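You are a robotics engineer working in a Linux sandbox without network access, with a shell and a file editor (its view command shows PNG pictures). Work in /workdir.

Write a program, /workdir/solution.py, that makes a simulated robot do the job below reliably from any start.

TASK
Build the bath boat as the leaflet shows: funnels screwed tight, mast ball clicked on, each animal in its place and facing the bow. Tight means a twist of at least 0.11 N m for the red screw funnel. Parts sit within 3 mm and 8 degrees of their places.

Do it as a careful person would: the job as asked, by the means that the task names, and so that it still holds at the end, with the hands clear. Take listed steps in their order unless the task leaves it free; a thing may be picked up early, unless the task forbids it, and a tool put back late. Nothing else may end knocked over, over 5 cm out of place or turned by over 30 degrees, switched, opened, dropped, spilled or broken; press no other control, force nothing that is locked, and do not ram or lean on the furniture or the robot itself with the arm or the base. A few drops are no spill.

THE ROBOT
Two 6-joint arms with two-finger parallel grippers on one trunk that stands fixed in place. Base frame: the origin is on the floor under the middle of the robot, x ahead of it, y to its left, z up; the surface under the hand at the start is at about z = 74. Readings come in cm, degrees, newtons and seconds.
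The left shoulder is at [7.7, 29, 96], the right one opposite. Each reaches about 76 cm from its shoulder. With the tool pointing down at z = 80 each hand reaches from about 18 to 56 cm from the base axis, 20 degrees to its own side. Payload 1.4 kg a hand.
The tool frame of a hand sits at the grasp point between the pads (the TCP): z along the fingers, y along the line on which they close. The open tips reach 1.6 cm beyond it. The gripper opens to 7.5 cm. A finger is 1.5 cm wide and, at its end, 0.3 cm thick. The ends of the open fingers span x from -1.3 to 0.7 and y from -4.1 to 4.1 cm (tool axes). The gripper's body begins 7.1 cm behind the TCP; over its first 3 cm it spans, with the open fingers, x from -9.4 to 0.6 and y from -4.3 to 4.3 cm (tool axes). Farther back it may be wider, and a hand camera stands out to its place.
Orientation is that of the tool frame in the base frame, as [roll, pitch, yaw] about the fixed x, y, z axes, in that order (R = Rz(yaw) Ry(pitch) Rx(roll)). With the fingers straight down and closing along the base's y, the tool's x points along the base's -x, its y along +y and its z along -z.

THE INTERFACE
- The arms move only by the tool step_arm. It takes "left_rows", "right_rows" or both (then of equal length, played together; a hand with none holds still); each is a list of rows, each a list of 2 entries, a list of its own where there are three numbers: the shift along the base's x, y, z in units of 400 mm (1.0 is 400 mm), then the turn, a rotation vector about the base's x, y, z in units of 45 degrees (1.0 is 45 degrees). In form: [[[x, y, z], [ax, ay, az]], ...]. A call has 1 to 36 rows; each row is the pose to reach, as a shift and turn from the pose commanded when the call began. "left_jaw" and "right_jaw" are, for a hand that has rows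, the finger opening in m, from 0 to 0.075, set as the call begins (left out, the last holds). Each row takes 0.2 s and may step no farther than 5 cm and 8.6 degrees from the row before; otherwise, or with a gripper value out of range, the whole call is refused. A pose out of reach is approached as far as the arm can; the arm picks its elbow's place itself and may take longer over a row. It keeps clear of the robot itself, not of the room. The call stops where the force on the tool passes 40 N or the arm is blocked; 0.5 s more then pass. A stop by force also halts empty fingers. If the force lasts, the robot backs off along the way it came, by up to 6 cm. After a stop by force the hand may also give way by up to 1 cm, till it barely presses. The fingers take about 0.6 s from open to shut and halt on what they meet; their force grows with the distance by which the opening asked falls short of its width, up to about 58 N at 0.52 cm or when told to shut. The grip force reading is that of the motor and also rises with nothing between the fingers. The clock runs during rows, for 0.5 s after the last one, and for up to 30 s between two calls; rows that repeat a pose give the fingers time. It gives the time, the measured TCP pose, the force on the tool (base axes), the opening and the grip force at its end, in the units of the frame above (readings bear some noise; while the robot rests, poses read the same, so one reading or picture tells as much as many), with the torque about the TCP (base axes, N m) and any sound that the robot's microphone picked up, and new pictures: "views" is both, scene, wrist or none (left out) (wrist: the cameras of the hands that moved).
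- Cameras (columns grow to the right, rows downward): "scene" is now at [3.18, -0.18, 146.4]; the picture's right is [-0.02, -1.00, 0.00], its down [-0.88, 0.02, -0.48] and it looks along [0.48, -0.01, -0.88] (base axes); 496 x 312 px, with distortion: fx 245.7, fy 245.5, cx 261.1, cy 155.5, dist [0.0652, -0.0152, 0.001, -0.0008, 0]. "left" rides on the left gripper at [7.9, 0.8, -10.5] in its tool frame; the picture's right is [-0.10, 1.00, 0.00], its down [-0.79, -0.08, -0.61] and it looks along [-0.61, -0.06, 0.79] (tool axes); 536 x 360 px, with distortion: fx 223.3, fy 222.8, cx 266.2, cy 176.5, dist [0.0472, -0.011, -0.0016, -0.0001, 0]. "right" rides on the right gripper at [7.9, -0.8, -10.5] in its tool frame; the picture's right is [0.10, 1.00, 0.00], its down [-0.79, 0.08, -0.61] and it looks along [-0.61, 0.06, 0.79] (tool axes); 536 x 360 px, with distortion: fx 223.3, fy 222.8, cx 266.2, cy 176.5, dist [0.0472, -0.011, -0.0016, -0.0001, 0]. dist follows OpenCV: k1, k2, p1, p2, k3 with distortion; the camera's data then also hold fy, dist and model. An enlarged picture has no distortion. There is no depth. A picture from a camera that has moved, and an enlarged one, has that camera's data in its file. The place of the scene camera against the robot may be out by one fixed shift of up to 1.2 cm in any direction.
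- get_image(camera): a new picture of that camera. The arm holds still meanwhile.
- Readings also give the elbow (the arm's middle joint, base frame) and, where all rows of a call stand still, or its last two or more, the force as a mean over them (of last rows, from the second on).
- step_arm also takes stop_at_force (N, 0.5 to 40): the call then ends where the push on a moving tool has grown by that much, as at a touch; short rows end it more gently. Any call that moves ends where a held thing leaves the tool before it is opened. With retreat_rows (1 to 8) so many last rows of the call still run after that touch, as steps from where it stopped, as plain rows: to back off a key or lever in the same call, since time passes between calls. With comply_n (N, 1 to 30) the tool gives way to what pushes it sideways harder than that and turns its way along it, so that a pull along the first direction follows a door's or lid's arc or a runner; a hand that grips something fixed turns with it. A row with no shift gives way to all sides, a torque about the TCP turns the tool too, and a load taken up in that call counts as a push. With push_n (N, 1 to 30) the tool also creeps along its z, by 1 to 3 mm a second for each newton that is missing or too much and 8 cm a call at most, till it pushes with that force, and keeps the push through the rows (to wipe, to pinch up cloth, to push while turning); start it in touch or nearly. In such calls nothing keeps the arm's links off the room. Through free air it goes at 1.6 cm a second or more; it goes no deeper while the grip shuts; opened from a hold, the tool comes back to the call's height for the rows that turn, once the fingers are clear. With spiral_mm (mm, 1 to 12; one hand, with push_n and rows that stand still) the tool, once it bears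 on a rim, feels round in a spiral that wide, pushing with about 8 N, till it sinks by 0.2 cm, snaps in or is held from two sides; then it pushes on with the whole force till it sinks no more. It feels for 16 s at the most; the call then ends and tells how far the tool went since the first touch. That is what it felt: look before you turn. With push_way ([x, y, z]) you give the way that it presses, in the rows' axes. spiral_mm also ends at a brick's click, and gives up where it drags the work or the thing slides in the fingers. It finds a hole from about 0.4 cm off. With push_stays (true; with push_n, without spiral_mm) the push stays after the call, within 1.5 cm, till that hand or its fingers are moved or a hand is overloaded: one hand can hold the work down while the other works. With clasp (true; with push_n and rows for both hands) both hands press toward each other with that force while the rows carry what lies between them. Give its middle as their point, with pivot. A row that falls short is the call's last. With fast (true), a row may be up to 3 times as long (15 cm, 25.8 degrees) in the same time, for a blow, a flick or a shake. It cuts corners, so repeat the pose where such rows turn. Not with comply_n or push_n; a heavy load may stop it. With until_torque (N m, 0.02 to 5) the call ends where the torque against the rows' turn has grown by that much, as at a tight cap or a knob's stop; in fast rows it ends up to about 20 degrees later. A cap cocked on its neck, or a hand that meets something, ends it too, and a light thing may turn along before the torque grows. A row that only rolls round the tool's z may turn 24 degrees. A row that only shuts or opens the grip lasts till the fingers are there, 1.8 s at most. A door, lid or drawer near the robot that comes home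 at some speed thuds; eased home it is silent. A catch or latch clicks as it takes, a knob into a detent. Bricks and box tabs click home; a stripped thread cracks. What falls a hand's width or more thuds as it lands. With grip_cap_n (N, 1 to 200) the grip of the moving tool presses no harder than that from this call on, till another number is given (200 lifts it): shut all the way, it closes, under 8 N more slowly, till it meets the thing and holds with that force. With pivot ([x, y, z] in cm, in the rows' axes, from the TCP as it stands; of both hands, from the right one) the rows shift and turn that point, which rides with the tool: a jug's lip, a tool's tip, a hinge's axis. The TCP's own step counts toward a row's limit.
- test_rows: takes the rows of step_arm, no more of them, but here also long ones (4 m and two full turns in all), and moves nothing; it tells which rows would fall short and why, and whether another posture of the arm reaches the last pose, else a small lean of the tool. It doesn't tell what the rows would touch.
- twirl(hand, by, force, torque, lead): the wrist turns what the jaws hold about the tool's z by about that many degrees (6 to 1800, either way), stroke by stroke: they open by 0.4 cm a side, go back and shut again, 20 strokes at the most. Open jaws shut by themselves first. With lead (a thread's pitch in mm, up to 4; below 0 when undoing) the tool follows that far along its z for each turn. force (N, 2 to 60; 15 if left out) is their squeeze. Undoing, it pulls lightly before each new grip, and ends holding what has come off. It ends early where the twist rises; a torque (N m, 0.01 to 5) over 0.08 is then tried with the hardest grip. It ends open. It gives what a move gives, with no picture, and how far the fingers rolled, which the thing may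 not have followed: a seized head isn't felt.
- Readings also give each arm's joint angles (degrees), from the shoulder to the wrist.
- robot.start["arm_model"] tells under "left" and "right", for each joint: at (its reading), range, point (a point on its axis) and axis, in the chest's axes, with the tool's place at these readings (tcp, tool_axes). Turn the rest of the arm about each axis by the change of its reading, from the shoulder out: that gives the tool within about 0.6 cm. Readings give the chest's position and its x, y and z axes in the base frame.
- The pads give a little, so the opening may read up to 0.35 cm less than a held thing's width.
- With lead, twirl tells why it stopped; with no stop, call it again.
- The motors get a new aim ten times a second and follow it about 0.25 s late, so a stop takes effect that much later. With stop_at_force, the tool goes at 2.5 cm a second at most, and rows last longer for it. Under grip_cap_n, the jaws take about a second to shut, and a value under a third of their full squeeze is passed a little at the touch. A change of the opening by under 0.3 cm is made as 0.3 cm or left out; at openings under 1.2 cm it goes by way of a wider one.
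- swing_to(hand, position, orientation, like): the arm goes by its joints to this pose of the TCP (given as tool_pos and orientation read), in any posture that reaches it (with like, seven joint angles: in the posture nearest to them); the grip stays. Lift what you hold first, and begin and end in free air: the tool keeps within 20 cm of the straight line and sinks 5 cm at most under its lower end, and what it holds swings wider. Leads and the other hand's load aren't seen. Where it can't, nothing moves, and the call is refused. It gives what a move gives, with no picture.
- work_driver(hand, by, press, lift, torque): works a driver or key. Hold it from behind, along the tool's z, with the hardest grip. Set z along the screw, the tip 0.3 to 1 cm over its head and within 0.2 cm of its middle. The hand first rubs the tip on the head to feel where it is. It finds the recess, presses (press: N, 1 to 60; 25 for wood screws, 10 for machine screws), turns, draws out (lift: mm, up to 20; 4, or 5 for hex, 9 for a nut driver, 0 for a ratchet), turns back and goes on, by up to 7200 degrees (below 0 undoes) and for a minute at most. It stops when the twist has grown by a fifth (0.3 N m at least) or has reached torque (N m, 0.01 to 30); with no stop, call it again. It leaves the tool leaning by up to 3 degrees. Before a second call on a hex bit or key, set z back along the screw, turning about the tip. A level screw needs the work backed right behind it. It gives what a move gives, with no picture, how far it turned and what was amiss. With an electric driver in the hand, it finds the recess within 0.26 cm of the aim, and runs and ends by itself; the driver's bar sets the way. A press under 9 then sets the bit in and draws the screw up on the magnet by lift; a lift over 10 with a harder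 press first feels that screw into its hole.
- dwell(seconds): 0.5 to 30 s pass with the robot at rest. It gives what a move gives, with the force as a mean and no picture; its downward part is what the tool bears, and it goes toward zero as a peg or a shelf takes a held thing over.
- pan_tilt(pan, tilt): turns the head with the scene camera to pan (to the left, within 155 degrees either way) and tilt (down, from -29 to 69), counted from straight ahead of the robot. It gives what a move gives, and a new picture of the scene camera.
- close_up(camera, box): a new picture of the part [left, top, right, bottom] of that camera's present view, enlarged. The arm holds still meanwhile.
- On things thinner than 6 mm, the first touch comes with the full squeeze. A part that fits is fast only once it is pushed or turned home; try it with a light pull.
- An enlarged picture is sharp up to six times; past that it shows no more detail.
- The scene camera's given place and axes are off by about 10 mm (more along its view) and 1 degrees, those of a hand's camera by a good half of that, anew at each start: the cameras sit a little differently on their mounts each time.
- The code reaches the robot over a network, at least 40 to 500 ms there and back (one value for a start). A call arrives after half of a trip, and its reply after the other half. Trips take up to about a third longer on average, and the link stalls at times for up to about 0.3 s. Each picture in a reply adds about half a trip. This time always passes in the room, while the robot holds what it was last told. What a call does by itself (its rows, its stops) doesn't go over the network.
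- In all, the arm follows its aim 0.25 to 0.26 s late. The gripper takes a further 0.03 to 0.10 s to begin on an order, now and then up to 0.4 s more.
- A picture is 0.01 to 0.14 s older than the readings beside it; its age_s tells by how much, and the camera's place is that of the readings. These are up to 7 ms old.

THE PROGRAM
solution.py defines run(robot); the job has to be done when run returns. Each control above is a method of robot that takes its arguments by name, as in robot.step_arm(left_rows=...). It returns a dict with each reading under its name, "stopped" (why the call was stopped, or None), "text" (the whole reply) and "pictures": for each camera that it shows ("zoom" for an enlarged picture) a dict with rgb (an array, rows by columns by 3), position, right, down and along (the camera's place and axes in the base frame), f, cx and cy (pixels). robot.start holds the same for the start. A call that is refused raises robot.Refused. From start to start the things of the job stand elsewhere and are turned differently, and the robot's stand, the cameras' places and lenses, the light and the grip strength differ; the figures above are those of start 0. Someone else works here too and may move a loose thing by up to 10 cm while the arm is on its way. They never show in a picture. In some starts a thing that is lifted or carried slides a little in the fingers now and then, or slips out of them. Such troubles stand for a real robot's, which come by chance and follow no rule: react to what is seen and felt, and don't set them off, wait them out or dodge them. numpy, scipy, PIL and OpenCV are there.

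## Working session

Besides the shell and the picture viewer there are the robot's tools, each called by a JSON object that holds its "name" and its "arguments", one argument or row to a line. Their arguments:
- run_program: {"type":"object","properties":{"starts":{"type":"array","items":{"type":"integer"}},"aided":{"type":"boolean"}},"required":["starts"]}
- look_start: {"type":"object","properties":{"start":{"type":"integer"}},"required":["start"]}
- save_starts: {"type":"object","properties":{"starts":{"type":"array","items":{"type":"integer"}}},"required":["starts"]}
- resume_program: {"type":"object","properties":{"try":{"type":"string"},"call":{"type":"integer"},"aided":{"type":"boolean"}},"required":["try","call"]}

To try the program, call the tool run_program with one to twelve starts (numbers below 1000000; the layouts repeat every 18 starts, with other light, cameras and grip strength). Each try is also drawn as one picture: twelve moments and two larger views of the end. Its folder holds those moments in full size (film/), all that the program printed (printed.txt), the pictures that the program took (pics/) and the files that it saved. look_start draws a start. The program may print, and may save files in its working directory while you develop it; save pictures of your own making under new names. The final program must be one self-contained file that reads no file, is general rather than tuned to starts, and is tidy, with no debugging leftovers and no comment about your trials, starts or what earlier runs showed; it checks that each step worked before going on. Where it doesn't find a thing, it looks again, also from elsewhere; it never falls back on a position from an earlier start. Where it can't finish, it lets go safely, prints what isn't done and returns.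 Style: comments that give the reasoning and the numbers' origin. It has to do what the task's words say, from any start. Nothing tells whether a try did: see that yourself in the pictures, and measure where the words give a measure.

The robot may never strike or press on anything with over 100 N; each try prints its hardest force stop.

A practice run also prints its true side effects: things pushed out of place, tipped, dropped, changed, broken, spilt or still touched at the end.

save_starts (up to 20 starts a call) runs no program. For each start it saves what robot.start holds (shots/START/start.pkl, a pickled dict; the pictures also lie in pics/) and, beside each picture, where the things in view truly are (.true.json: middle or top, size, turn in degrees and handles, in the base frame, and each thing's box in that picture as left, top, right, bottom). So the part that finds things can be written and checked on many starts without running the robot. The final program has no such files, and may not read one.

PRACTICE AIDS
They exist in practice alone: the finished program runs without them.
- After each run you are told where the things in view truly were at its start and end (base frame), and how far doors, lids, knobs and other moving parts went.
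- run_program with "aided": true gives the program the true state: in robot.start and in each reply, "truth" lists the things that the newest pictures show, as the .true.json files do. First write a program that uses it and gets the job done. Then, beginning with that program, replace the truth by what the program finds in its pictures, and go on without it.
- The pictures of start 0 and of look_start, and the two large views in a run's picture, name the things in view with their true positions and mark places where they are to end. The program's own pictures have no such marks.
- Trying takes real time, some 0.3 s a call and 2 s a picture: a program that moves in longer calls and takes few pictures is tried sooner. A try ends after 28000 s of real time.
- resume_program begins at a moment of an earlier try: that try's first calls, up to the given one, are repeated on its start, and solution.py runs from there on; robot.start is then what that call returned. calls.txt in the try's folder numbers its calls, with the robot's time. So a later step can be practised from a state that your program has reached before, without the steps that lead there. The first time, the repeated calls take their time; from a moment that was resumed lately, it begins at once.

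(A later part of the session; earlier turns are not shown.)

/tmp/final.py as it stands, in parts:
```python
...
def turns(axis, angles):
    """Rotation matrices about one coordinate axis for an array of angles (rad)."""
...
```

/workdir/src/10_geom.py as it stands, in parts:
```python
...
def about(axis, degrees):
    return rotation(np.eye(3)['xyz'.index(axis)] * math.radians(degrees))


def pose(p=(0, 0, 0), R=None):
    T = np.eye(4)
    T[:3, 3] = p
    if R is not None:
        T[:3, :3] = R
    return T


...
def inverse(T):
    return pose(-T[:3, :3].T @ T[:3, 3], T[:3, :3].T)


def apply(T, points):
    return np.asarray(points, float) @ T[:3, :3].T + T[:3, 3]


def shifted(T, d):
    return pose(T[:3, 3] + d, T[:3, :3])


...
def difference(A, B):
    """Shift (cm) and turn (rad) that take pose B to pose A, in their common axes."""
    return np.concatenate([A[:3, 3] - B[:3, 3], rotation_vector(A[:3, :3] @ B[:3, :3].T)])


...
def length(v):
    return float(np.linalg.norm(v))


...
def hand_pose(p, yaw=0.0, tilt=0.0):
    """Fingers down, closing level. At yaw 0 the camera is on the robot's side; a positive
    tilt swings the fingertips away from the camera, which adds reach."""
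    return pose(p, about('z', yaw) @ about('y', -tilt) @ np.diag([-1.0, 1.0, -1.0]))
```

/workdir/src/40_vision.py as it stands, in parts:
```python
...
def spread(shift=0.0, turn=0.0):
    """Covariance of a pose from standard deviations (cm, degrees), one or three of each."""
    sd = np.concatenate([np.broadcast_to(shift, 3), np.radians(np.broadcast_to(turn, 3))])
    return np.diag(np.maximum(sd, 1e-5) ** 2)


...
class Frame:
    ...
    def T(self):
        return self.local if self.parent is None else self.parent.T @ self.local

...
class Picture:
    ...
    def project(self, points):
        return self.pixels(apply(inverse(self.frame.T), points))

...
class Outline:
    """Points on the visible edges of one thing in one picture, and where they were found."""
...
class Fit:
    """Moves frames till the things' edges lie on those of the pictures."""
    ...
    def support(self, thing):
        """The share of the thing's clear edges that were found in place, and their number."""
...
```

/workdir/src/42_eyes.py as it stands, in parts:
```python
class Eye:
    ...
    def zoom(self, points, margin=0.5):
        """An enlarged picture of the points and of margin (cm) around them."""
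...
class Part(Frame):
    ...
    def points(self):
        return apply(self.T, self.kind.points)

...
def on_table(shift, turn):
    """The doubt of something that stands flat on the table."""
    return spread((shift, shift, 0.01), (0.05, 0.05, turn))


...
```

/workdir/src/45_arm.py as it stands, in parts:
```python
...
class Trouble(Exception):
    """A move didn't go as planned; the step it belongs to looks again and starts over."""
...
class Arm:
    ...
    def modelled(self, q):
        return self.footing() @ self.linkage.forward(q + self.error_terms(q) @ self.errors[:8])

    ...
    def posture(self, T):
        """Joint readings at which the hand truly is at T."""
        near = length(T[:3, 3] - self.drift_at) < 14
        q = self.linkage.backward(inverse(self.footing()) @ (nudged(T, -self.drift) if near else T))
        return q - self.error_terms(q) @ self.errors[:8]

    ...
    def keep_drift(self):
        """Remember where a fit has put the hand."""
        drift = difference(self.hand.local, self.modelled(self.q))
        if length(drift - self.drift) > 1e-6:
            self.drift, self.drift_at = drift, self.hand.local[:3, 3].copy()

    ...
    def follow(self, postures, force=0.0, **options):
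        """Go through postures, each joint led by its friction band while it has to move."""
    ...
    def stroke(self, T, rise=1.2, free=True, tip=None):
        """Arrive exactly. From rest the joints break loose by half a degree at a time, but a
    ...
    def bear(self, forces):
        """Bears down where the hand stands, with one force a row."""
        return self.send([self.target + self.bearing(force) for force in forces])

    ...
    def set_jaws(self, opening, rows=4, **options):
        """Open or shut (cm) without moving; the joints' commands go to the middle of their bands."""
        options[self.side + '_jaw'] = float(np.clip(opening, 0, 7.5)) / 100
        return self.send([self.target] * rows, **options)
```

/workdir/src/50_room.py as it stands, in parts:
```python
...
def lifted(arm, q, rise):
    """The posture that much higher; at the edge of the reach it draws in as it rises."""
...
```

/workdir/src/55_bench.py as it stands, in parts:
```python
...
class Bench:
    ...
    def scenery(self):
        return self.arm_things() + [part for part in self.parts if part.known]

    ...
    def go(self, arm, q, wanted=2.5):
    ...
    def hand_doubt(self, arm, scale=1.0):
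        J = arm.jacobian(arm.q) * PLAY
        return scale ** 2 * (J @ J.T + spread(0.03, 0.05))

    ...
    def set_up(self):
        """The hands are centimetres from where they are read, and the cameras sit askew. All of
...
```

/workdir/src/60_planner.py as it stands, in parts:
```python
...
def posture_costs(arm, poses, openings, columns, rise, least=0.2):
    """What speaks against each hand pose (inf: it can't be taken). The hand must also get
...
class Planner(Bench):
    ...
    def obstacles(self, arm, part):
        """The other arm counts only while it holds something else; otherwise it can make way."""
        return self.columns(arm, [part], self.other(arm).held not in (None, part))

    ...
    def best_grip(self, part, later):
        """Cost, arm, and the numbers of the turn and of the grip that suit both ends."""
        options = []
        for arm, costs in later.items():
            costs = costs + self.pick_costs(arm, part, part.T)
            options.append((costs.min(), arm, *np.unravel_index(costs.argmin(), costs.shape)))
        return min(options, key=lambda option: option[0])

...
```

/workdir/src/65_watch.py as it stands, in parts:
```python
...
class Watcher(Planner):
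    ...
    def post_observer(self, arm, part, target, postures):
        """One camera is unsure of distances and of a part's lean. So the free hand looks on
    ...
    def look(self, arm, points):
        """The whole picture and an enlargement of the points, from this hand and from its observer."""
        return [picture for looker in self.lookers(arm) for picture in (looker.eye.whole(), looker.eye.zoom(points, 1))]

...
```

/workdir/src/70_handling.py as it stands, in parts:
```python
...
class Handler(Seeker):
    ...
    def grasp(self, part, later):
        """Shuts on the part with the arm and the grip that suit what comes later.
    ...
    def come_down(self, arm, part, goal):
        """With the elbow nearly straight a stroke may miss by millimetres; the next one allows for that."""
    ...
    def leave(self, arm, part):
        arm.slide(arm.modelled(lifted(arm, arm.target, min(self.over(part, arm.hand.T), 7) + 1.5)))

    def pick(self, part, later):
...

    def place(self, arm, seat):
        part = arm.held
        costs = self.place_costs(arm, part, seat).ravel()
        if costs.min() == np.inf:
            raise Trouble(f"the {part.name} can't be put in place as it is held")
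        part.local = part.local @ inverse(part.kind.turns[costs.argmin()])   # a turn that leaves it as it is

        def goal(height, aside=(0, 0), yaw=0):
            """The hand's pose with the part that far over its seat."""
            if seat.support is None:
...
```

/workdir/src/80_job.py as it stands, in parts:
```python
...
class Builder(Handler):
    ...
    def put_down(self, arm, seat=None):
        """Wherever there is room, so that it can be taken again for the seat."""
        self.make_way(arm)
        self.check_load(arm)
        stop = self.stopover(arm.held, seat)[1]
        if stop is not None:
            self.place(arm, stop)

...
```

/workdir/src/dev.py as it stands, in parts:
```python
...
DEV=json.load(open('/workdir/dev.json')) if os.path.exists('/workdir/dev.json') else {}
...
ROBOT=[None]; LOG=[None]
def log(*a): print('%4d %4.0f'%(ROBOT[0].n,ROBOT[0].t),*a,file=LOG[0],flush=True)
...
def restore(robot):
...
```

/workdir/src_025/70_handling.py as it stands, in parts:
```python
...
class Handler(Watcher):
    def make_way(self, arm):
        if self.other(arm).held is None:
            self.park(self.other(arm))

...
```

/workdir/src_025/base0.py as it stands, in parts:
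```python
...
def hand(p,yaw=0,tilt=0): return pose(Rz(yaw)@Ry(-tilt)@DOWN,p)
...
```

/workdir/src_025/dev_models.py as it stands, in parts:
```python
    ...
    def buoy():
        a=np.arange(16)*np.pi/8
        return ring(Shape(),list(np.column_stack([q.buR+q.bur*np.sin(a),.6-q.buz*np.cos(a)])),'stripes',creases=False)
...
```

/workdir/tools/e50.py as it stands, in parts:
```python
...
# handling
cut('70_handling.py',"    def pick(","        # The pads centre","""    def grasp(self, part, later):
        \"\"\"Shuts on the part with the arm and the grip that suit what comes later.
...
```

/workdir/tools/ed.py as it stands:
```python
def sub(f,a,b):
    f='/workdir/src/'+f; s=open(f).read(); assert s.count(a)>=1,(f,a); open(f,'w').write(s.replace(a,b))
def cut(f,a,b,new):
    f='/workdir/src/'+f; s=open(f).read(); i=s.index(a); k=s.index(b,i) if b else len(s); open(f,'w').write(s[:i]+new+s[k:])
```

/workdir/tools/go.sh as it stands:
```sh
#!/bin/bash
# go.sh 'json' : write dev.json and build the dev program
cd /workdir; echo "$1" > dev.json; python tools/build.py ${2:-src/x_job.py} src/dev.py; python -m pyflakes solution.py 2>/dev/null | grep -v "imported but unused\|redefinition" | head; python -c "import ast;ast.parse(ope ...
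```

```bash
cd /workdir/tools && python - <<'P'
from ed import *
sub('70_handling.py','''    def place(self, arm, seat):
''','''    def draw_near(self, buoy):
        """A buoy that lies beyond a grip's reach is drawn 4 cm closer. For that the shut fingertips
        need only get to its near side, where they bear on the inner slope or on the crest."""
        tips = np.array([hand_pose((x, 0, z), 0, tilt) @ pose((-0.5, 0, -1.6))
                         for x, z in ((-0.8, 1.0), (-1.05, 1.15), (-1.3, 1.2)) for tilt in range(46, 62, 2)])

        def poses(back=0.0):
            return buoy.T @ buoy.kind.turns[:, None] @ pose((-back, 0, 0)) @ tips

        def costs(arm):
            return sum(posture_costs(arm, poses(back), 0, self.obstacles(arm, buoy), 0) for back in (0, 2, 4)) \\
                - 6 * tips[:, 0, 3] + 6 * (tips[:, 0, 3] - apply(inverse(np.eye(4)), (0, 0, 0))[0]) * 0

        arm = min(self.arms, key=lambda arm: costs(arm).min())
        return arm

    def place(self, arm, seat):
''')
cut('70_handling.py','    def draw_near(self, buoy):','    def place(self, arm, seat):','''    def draw_near(self, buoy):
        """A buoy that lies beyond a grip's reach is drawn 4 cm closer. For that the shut fingertips
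        need only get to its near side, where they bear on the inner slope or, if need be, on the crest."""
        tips, extra = map(np.array, zip(*[
            (hand_pose((x, 0, z), 0, tilt) @ pose((-0.5, 0, -1.6)), cost) for tilt in range(46, 62, 2)
            for x, z, cost in ((-0.8, 1.0, 0), (-1.05, 1.15, 3), (-1.3, 1.2, 6))]))

        def poses(drawn=0.0):
            return buoy.T @ buoy.kind.turns[:, None] @ pose((-drawn, 0, 0)) @ tips

        def best(arm):
            costs = extra + sum(posture_costs(arm, poses(drawn), 0, self.obstacles(arm, buoy), 0) for drawn in (0, 4))
            trace('draw costs', arm, costs.min(), np.unravel_index(costs.argmin(), costs.shape))
            if costs.min() == np.inf:
                raise Trouble('the buoy is out of reach')
            return np.unravel_index(costs.argmin(), costs.shape)

        arm = min(self.arms, key=lambda arm: length((buoy.T[:3, 3] - arm.linkage.base)[:2]))
        self.make_way(arm)
        self.go(arm, lifted(arm, arm.posture(poses()[best(arm)]), 3.5))
        arm.set_jaws(4)
        arm.stroke(arm.modelled(arm.target))
        self.refind(arm, buoy)
        k = best(arm)
        arm.set_jaws(0, 6, grip_cap_n=10)
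        self.come_down(arm, buoy, poses()[k])
        trace('peek', arm, buoy)
        arm.bear([1, 2, 3])
        trace('peek', arm, buoy)
        arm.follow([arm.posture(poses(drawn)[k]) for drawn in np.linspace(0, 4, 21)[1:]], force=3)
        buoy.local = shifted(buoy.local, (poses(4)[k] - poses()[k])[:3, 3])
        trace('peek', arm, buoy)
        self.leave(arm, buoy)

''')
P
cd /workdir && cat > src/x_far.py <<'P'
CUR=[None]
_trace0=None
def peek(B,arm,part,name='peek'):
    other=B.other(arm); pts=np.vstack([part.points(),apply(arm.hand.T,[(0,0,1.6)])])
    pics=[arm.eye.zoom(pts,1)]+([other.eye.zoom(pts,1)] if getattr(B,'posted',0) else [])
    ims=[]
    for pic in pics:
        im=(255*(np.clip(pic.rgb,0,255)/255)**.7).astype(np.uint8); ims.append(im.copy())
        for th in [part]+arm.fingers:
            o=Outline(pic,th,[th]+[x for x in B.scenery() if x is not th])
            for u,v in pic.project(apply(th.T,o.points))+.5:
                u,v=int(u),int(v); im[max(v-1,0):max(v+1,0),max(u-1,0):max(u+1,0)]=(0,255,0) if th is part else (255,0,255)
        ims.append(im)
    os.makedirs('fits',exist_ok=True); cv2.imwrite('fits/%04d_%s.jpg'%(ROBOT[0].n,name),np.hstack(ims)[...,::-1],[1,92])
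    log(name,'tip in part axes',apply(inverse(pose(part.T[:3,3],about('z',np.degrees(arm.q[0]))))@arm.hand.T,(0.5,0,1.6)),'opening',arm.opening,np.degrees(arm.q).round(1),ROBOT[0].last[arm.side+'_force'])
def run(robot):
    global trace
    B,step=restore(robot); CUR[0]=B
    n=int(os.getcwd().split('start')[-1].split('_')[0]); mode=DEV['modes'][str(n)]
    B.set_up()
    part=max([p for p in B.parts if p.name=='buoy' and p.known],key=lambda p:p.T[0,3])
    log('buoy',part.T[:2,3],[ (a.side,length((part.T[:3,3]-a.linkage.base-a.errors[8:11])[:2])) for a in B.arms])
    t0=trace
    def tr(what,*a):
        if what=='peek': peek(B,*a)
        else: t0(what,*a)
    trace=tr
    refind=B.refind
    def rf(arm,p):
        refind(arm,p)
        if p is part and not getattr(B,'posted',0):
            B.post_observer(arm,p,apply(p.T,p.kind.middle),[arm.q,lifted(arm,arm.q,-4)]); B.posted=B.observer is not None
            if B.posted:
                o=B.observer; pic=o.eye.zoom(p.points(),2); keep=p.local
                fit=Fit({o.hand:B.hand_doubt(o,3)},[([pic],[p]+arm.fingers,B.scenery())],(0.8,.3,.12),160); o.keep_drift(); trace('obs',o.drift,fit.support(p)[0],fit)
                hs=[(f,f.local) for f in (p,arm.hand,o.hand)]
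                pics=B.look(arm,np.vstack([p.points(),apply(arm.hand.T,[(0,0,1.6)])]))
                fit=Fit({p:on_table(1,.01),arm.hand:B.hand_doubt(arm,3)+spread((0,0,.3)),o.hand:B.hand_doubt(o,3)},[(pics,[p]+arm.fingers,B.scenery())],(0.5,.2,.1),160)
                trace('twoview','buoy',difference(p.local,hs[0][1])[:3],'hand',difference(arm.hand.local,hs[1][1])[:3],fit.support(p)[0],fit)
                for f,l in hs: f.local=l
    B.refind=rf
    mw=B.make_way
    B.make_way=lambda arm: None if getattr(B,'posted',0) else mw(arm)
    free=dict.fromkeys(B.arms,0); kind=part.kind
    for share,c in ((0,3),(.27,7),(.55,20)):
        keep=kind.costs; kind.costs=np.where(keep<c,keep,np.inf); log('share',share,B.best_grip(part,free)[0]); kind.costs=keep
    try:
        if mode=='drag':
            B.draw_near(part); B.posted=0; B.refind=refind
            arm=B.pick(part,free); B.put_down(arm)
        else:
            cd=B.come_down
            def come(arm,p,goal):
                cd(arm,p,goal); peek(B,arm,p)
                for w in (4.1,3.6,3.1): arm.set_jaws(w,4,grip_cap_n=8); peek(B,arm,p,'close')
            B.come_down=come
            arm,_=B.grasp(part,free); peek(B,arm,part,'shut'); arm.set_jaws(5); B.leave(arm,part)
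        print('OK',mode)
    except Trouble as e:
        log('TROUBLE',e); print('TROUBLE',mode,e)
        for arm in B.arms:
            if length((arm.hand.T-part.T)[:3,3])<8: peek(B,arm,part,'after')
P
tools/go.sh '{"modes":{"7":"grip","25":"grip","43":"grip","79":"grip","97":"grip","115":"grip","61":"drag","133":"drag","151":"drag","169":"drag","187":"drag","205":"drag"}}' src/x_far.py; sed -n 150,360p src/40_vision.py
```

```text
                                                 & (np.ptp(facing, axis=1) > 1e-6))
        P = picture.pixels(ends)
        chosen = np.flatnonzero((crease | border) & (ends[:, :, 2].min(1) > 1)
                                & (P.max(1) > 0).all(1) & (P.min(1) < picture.size).all(1))
        spans = np.linalg.norm(P[chosen, 1] - P[chosen, 0], axis=1)
        total = np.concatenate([[0], np.cumsum(spans)])
        stations = np.arange(1.5, total[-1], max(3.0, total[-1] / (8 * most)))
        k = np.searchsorted(total, stations) - 1
        edge, share = chosen[k], (stations - total[k]) / spans[k]
        points = ends[edge, 0] + share[:, None] * (ends[edge, 1] - ends[edge, 0])
        pixels = picture.pixels(points)
        keep = np.flatnonzero((pixels > 4).all(1) & (pixels < picture.size - 5).all(1))
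        keep = keep[np.linspace(0, len(keep) - 1, min(len(keep), 2 * most)).astype(int)]
        edge, share, points, pixels = edge[keep], share[keep], points[keep], pixels[keep]
        way = unit(P[edge, 1] - P[edge, 0])
        # The normal points from the better-seen face (inside) to what lies beyond the edge.
        first = facing[edge, 0] <= facing[edge, 1]
        normal = np.column_stack([-way[:, 1], way[:, 0]]) * np.where(first, 1, -1)[:, None]
        inside = shape.paints[edge, np.where(first, 0, 1)]
        outside = shape.paints[edge, np.where(first, 1, 0)]
        n = len(edge)
        hidden = np.zeros(n, bool)
        if n:
            probes = np.vstack([pixels + 0.3 * normal, pixels + 2.5 * normal, pixels - 2.5 * normal])
            i, z, paint, owner = cast(picture, scenery, probes)
            own = owner == scenery.index(thing)
            margin = np.where(own, 0.06, 0.1) + np.where(i < n, 1.5, 9) * z / picture.f
            hidden[i[(z < points[i % n, 2] - margin) & ((i < n) | ~own)] % n] = True
            beyond = (i >= n) & (i < 2 * n)
            outside = np.where(crease[edge], outside, nearest_paint(n, i[beyond] - n, z[beyond], paint[beyond]))
        keep = ~hidden & (inside != PAINT['any'])
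        self.edge, self.share, self.normal = edge[keep], share[keep], normal[keep]
        self.inside, self.outside = inside[keep], outside[keep]
        self.points = apply(inverse(T), points[keep])
        self.faint, self.border = self.inside == self.outside, ~crease[self.edge]
        self.round = ~shape.sharp[self.edge]
        self.found, self.weight = pixels[keep], np.zeros(keep.sum())
        self.scale = picture.f / np.median(points[keep, 2]) if keep.any() else 1.0   # pixels a cm
        self.reach = 3

    def search(self, distance):
        """Look that far (cm) along each normal for the step that best suits the paints on its two sides."""
        reach = self.reach = int(np.clip(distance * self.scale, 3, 36))
        pixels = self.picture.project(apply(self.thing.T, self.points))
        t = np.arange(-reach - 3, reach + 4, dtype=float)
        line = pixels[:, None] + t[None, :, None] * self.normal[:, None]
        beside = self.normal[:, None, ::-1] * (1, -1)
        rgb = sum(self.picture.colours(line + k * beside) for k in (-1, 0, 1)) / 3
        features = colour_features(rgb)
        step = features[:, 2:-4] - features[:, 4:-2]
        size = np.linalg.norm(step, axis=2)
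        expected = (PAINT_FEATURES[self.inside] - PAINT_FEATURES[self.outside]) * (0.5, 1, 1)
        agreement = np.einsum('ntk,nk->nt', step, unit(expected))
        striped = (self.inside == PAINT['stripes']) | (self.outside == PAINT['stripes'])
        agreement[striped] = np.maximum(agreement[striped], 0.5 * size[striped])
        score = np.maximum(agreement, 0) + 0.15 * size
        # Between faces of one paint only the shading differs; grain alone makes steps of 0.02.
        score = np.where(self.faint[:, None], size ** 2 / (size ** 2 + 0.04 ** 2), score / (score + 0.1))
        # Steel takes on the colours around it, and so does the rim of a glossy, round part.
        deeper = colour_features(self.picture.colours(line[:, 3:-3] - 0.25 * self.scale * self.normal[:, None]))
        mirror = np.where((self.inside == PAINT['steel'])[:, None], 0.7,
                          0.4 * self.round[:, None] * paint_match(deeper, self.inside[:, None]))
        score *= 0.08 + np.maximum(paint_match(features[:, :-6], self.inside[:, None]), mirror)
        score *= 0.35 + 0.65 * paint_match(features[:, 6:], self.outside[:, None])
        score *= np.exp(-0.5 * (t[3:-3] / (1.2 * reach)) ** 2)
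        # The edge itself is at the nearest peak of the plain gradient: chroma would bias it.
        gradient = np.linalg.norm(rgb[:, 2:] - rgb[:, :-2], axis=2)
        rows = np.arange(len(pixels))
        best = score.argmax(1)
        quality = score[rows, best]
        k = best + 1 + np.stack([gradient[rows, best + j] for j in (1, 2, 3)]).argmax(0)
        a, b, c = gradient[rows, k - 1], gradient[rows, k], gradient[rows, k + 1]
        offset = t[k + 1] + np.clip(0.5 * (a - c) / np.minimum(a - 2 * b + c, -1e-6), -0.6, 0.6)
        self.found = pixels + offset[:, None] * self.normal
        self.weight = np.clip((quality - 0.12) / 0.35, 0, 1) * ((b >= a) & (b >= c))
        self.weight *= np.where(self.faint, 0.5 if distance < 0.35 or reach <= 5 else 0.1, 1.0)

    def residuals(self):
        """Pixels from each point to its edge, the points, and how a shift of them tells on it."""
        world = apply(self.thing.T, self.points)
        C = self.picture.frame.T
        X = apply(inverse(C), world)
        r = np.sum((self.found - self.picture.pixels(X)) * self.normal, 1)
        slope = np.column_stack([self.normal, -np.sum(self.normal * X[:, :2], 1) / X[:, 2]])
        return r, world, slope * (self.picture.f / X[:, 2:]) @ C[:3, :3].T

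    def tolerance(self):
        """Pixels by which a true edge may be off: noise, and 0.15 mm of error in the shape."""
        return math.hypot(0.45, 0.015 * self.scale)


class Fit:
    """Moves frames till the things' edges lie on those of the pictures."""

    def __init__(self, doubts, views, reaches, most=260):
        """doubts: the frames that may move, each with its covariance in its parent's axes.
        views: rows of (pictures, things, other things that may hide them).
        reaches: how far (cm) edges are looked for in each round."""
        pairs = [(picture, thing, list(dict.fromkeys([*things, *others])))
                 for pictures, things, others in views for picture in pictures for thing in things]
        self.doubts, self.free = doubts, list(doubts)
        self.prior = [frame.local for frame in self.free]
        for reach in reaches:
            self.outlines = [Outline(*pair, most) for pair in pairs]
            self.outlines = [outline for outline in self.outlines if len(outline.points) > 3]
            pairs = [pair for pair in pairs if any(pair[:2] == (o.picture, o.thing) for o in self.outlines)]
            for repeat in range(2):
                for outline in self.outlines:
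                    outline.search(reach)
                for share in (1.0, 0.5, 0.3)[repeat:]:
                    self._step(share)

    def undo(self):
        for frame, prior in zip(self.free, self.prior):
            frame.local = prior

    def equations(self, outline, width):
        r, world, slope = outline.residuals()
        sigma = outline.tolerance()
        weight = outline.weight / (1 + (r / max(width * 0.6, 1.3 * sigma)) ** 2) ** 2
        # Errors along an outline are shared, so it counts as 40 independent points at most.
        weight *= min(1.0, 40 / len(r)) / sigma ** 2
        J = np.zeros((len(r), 6 * len(self.free)))
        of_thing, of_camera = outline.thing.lineage(), outline.picture.frame.lineage()
        for n, frame in enumerate(self.free):
            sign = (frame in of_thing) - (frame in of_camera)
            if sign:
                axes = np.eye(3) if frame.parent is None else frame.parent.T[:3, :3]
                J[:, 6 * n:6 * n + 3] = sign * slope @ axes
                J[:, 6 * n + 3:6 * n + 6] = sign * np.cross(world - frame.T[:3, 3], slope) @ axes
        return J, r, weight

    def prior_equations(self):
        H, g = np.zeros((6 * len(self.free),) * 2), np.zeros(6 * len(self.free))
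        for n, (frame, prior) in enumerate(zip(self.free, self.prior)):
            block = slice(6 * n, 6 * n + 6)
            H[block, block] = np.linalg.inv(self.doubts[frame])
            g[block] = H[block, block] @ difference(prior, frame.local)
        return H, g

    def _step(self, share):
        H, g = self.prior_equations()
        for outline in self.outlines:
            J, r, weight = self.equations(outline, share * outline.reach)
            # Blur or the model may make a whole outline too wide: that much is not read as depth.
            rim = weight * outline.border
            wider = J.T @ rim / (rim.sum() + (0.7 * outline.tolerance()) ** -2)
            H += J.T @ (J * weight[:, None]) - np.outer(wider, J.T @ rim)
            g += J.T @ (r * weight) - wider * (rim @ r)
        self.information = H
        for frame, d in zip(self.free, np.linalg.solve(H, g).reshape(-1, 6)):
            frame.local = nudged(frame.local, d)

    def doubt(self, frame):
        n = 6 * self.free.index(frame)
        return np.linalg.inv(self.information)[n:n + 6, n:n + 6]

    def support(self, thing):
        """The share of the thing's clear edges that were found in place, and their number."""
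        good = count = 0.0
        for outline in self.outlines:
            if outline.thing is thing:
                worth = np.where(outline.faint, 0.15, 1.0)
                close = np.abs(outline.residuals()[0]) < 2.5 * outline.tolerance()
                good += np.sum(worth * (close & (outline.weight > 0.2)))
                count += worth.sum()
        return good / max(count, 8.0), count


def seek(picture, thing, others, radius, yaws=(0,), grain=0.12):
    """Coarse search: slides the thing's outline over the picture, within radius (cm) of where
    it is thought to be and turned by each of the yaws. Gives (score, pose), the best first."""
    start = thing.local.copy()
    middle = thing.shape.vertices.mean(0)
    pivot = apply(start, (0, 0, middle[2]))
    distance = length(apply(thing.T, middle) - picture.frame.T[:3, 3])
    step = max(1.0, grain * picture.f / distance)
    small = cv2.resize(picture.rgb, None, fx=1 / step, fy=1 / step, interpolation=cv2.INTER_AREA)
    n = int(radius * picture.f / distance / step) + 1
    features = np.pad(colour_features(small), ((n + 3, n + 3), (n + 3, n + 3), (0, 0)), mode='edge')
    matches, results = {}, []
    scenery = [thing] + [other for other in others if other is not thing]
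    penalty = 1 - 0.1 * np.add.outer(*[np.linspace(-1, 1, 2 * n + 1, dtype=np.float32) ** 2] * 2)
    for yaw in yaws:
        thing.local = upright(*pivot, yaw) @ pose(-pivot) @ start
        outline = Outline(picture, thing, scenery, 45)
        clear = np.flatnonzero(~outline.faint)
        if len(clear) < 8:
            continue
        total = np.zeros((2 * n + 1, 2 * n + 1), np.float32)
        for k in clear:
            inside, outside = outline.inside[k], outline.outside[k]
            if (inside, outside) not in matches:
                way = unit((PAINT_FEATURES[inside] - PAINT_FEATURES[outside]) * (0.5, 1, 1))
                matches[inside, outside] = (paint_match(features, inside).astype(np.float32),
                                            (features @ way).astype(np.float32))
            match, contrast = matches[inside, outside]
            a, b = [np.s_[y:y + 2 * n + 1, x:x + 2 * n + 1] for x, y in
                    (np.rint((outline.found[k] + 0.5) / step + 2.5 + s * outline.normal[k]).astype(int)
                     for s in (-1.2, 1.2))]
            rise = np.maximum(contrast[a] - contrast[b], 0)
            total += match[a] * rise / (rise + 0.1)
        total *= penalty / len(clear)
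        y, x = np.unravel_index(total.argmax(), total.shape)
        here = apply(thing.T, middle)
        there = picture.on_plane(picture.project(here) + step * np.array([x - n, y - n]), here[2])
        results.append((float(total[y, x]), shifted(thing.T, there - here)))
    thing.local = start
    return sorted(results, key=lambda result: -result[0])
```

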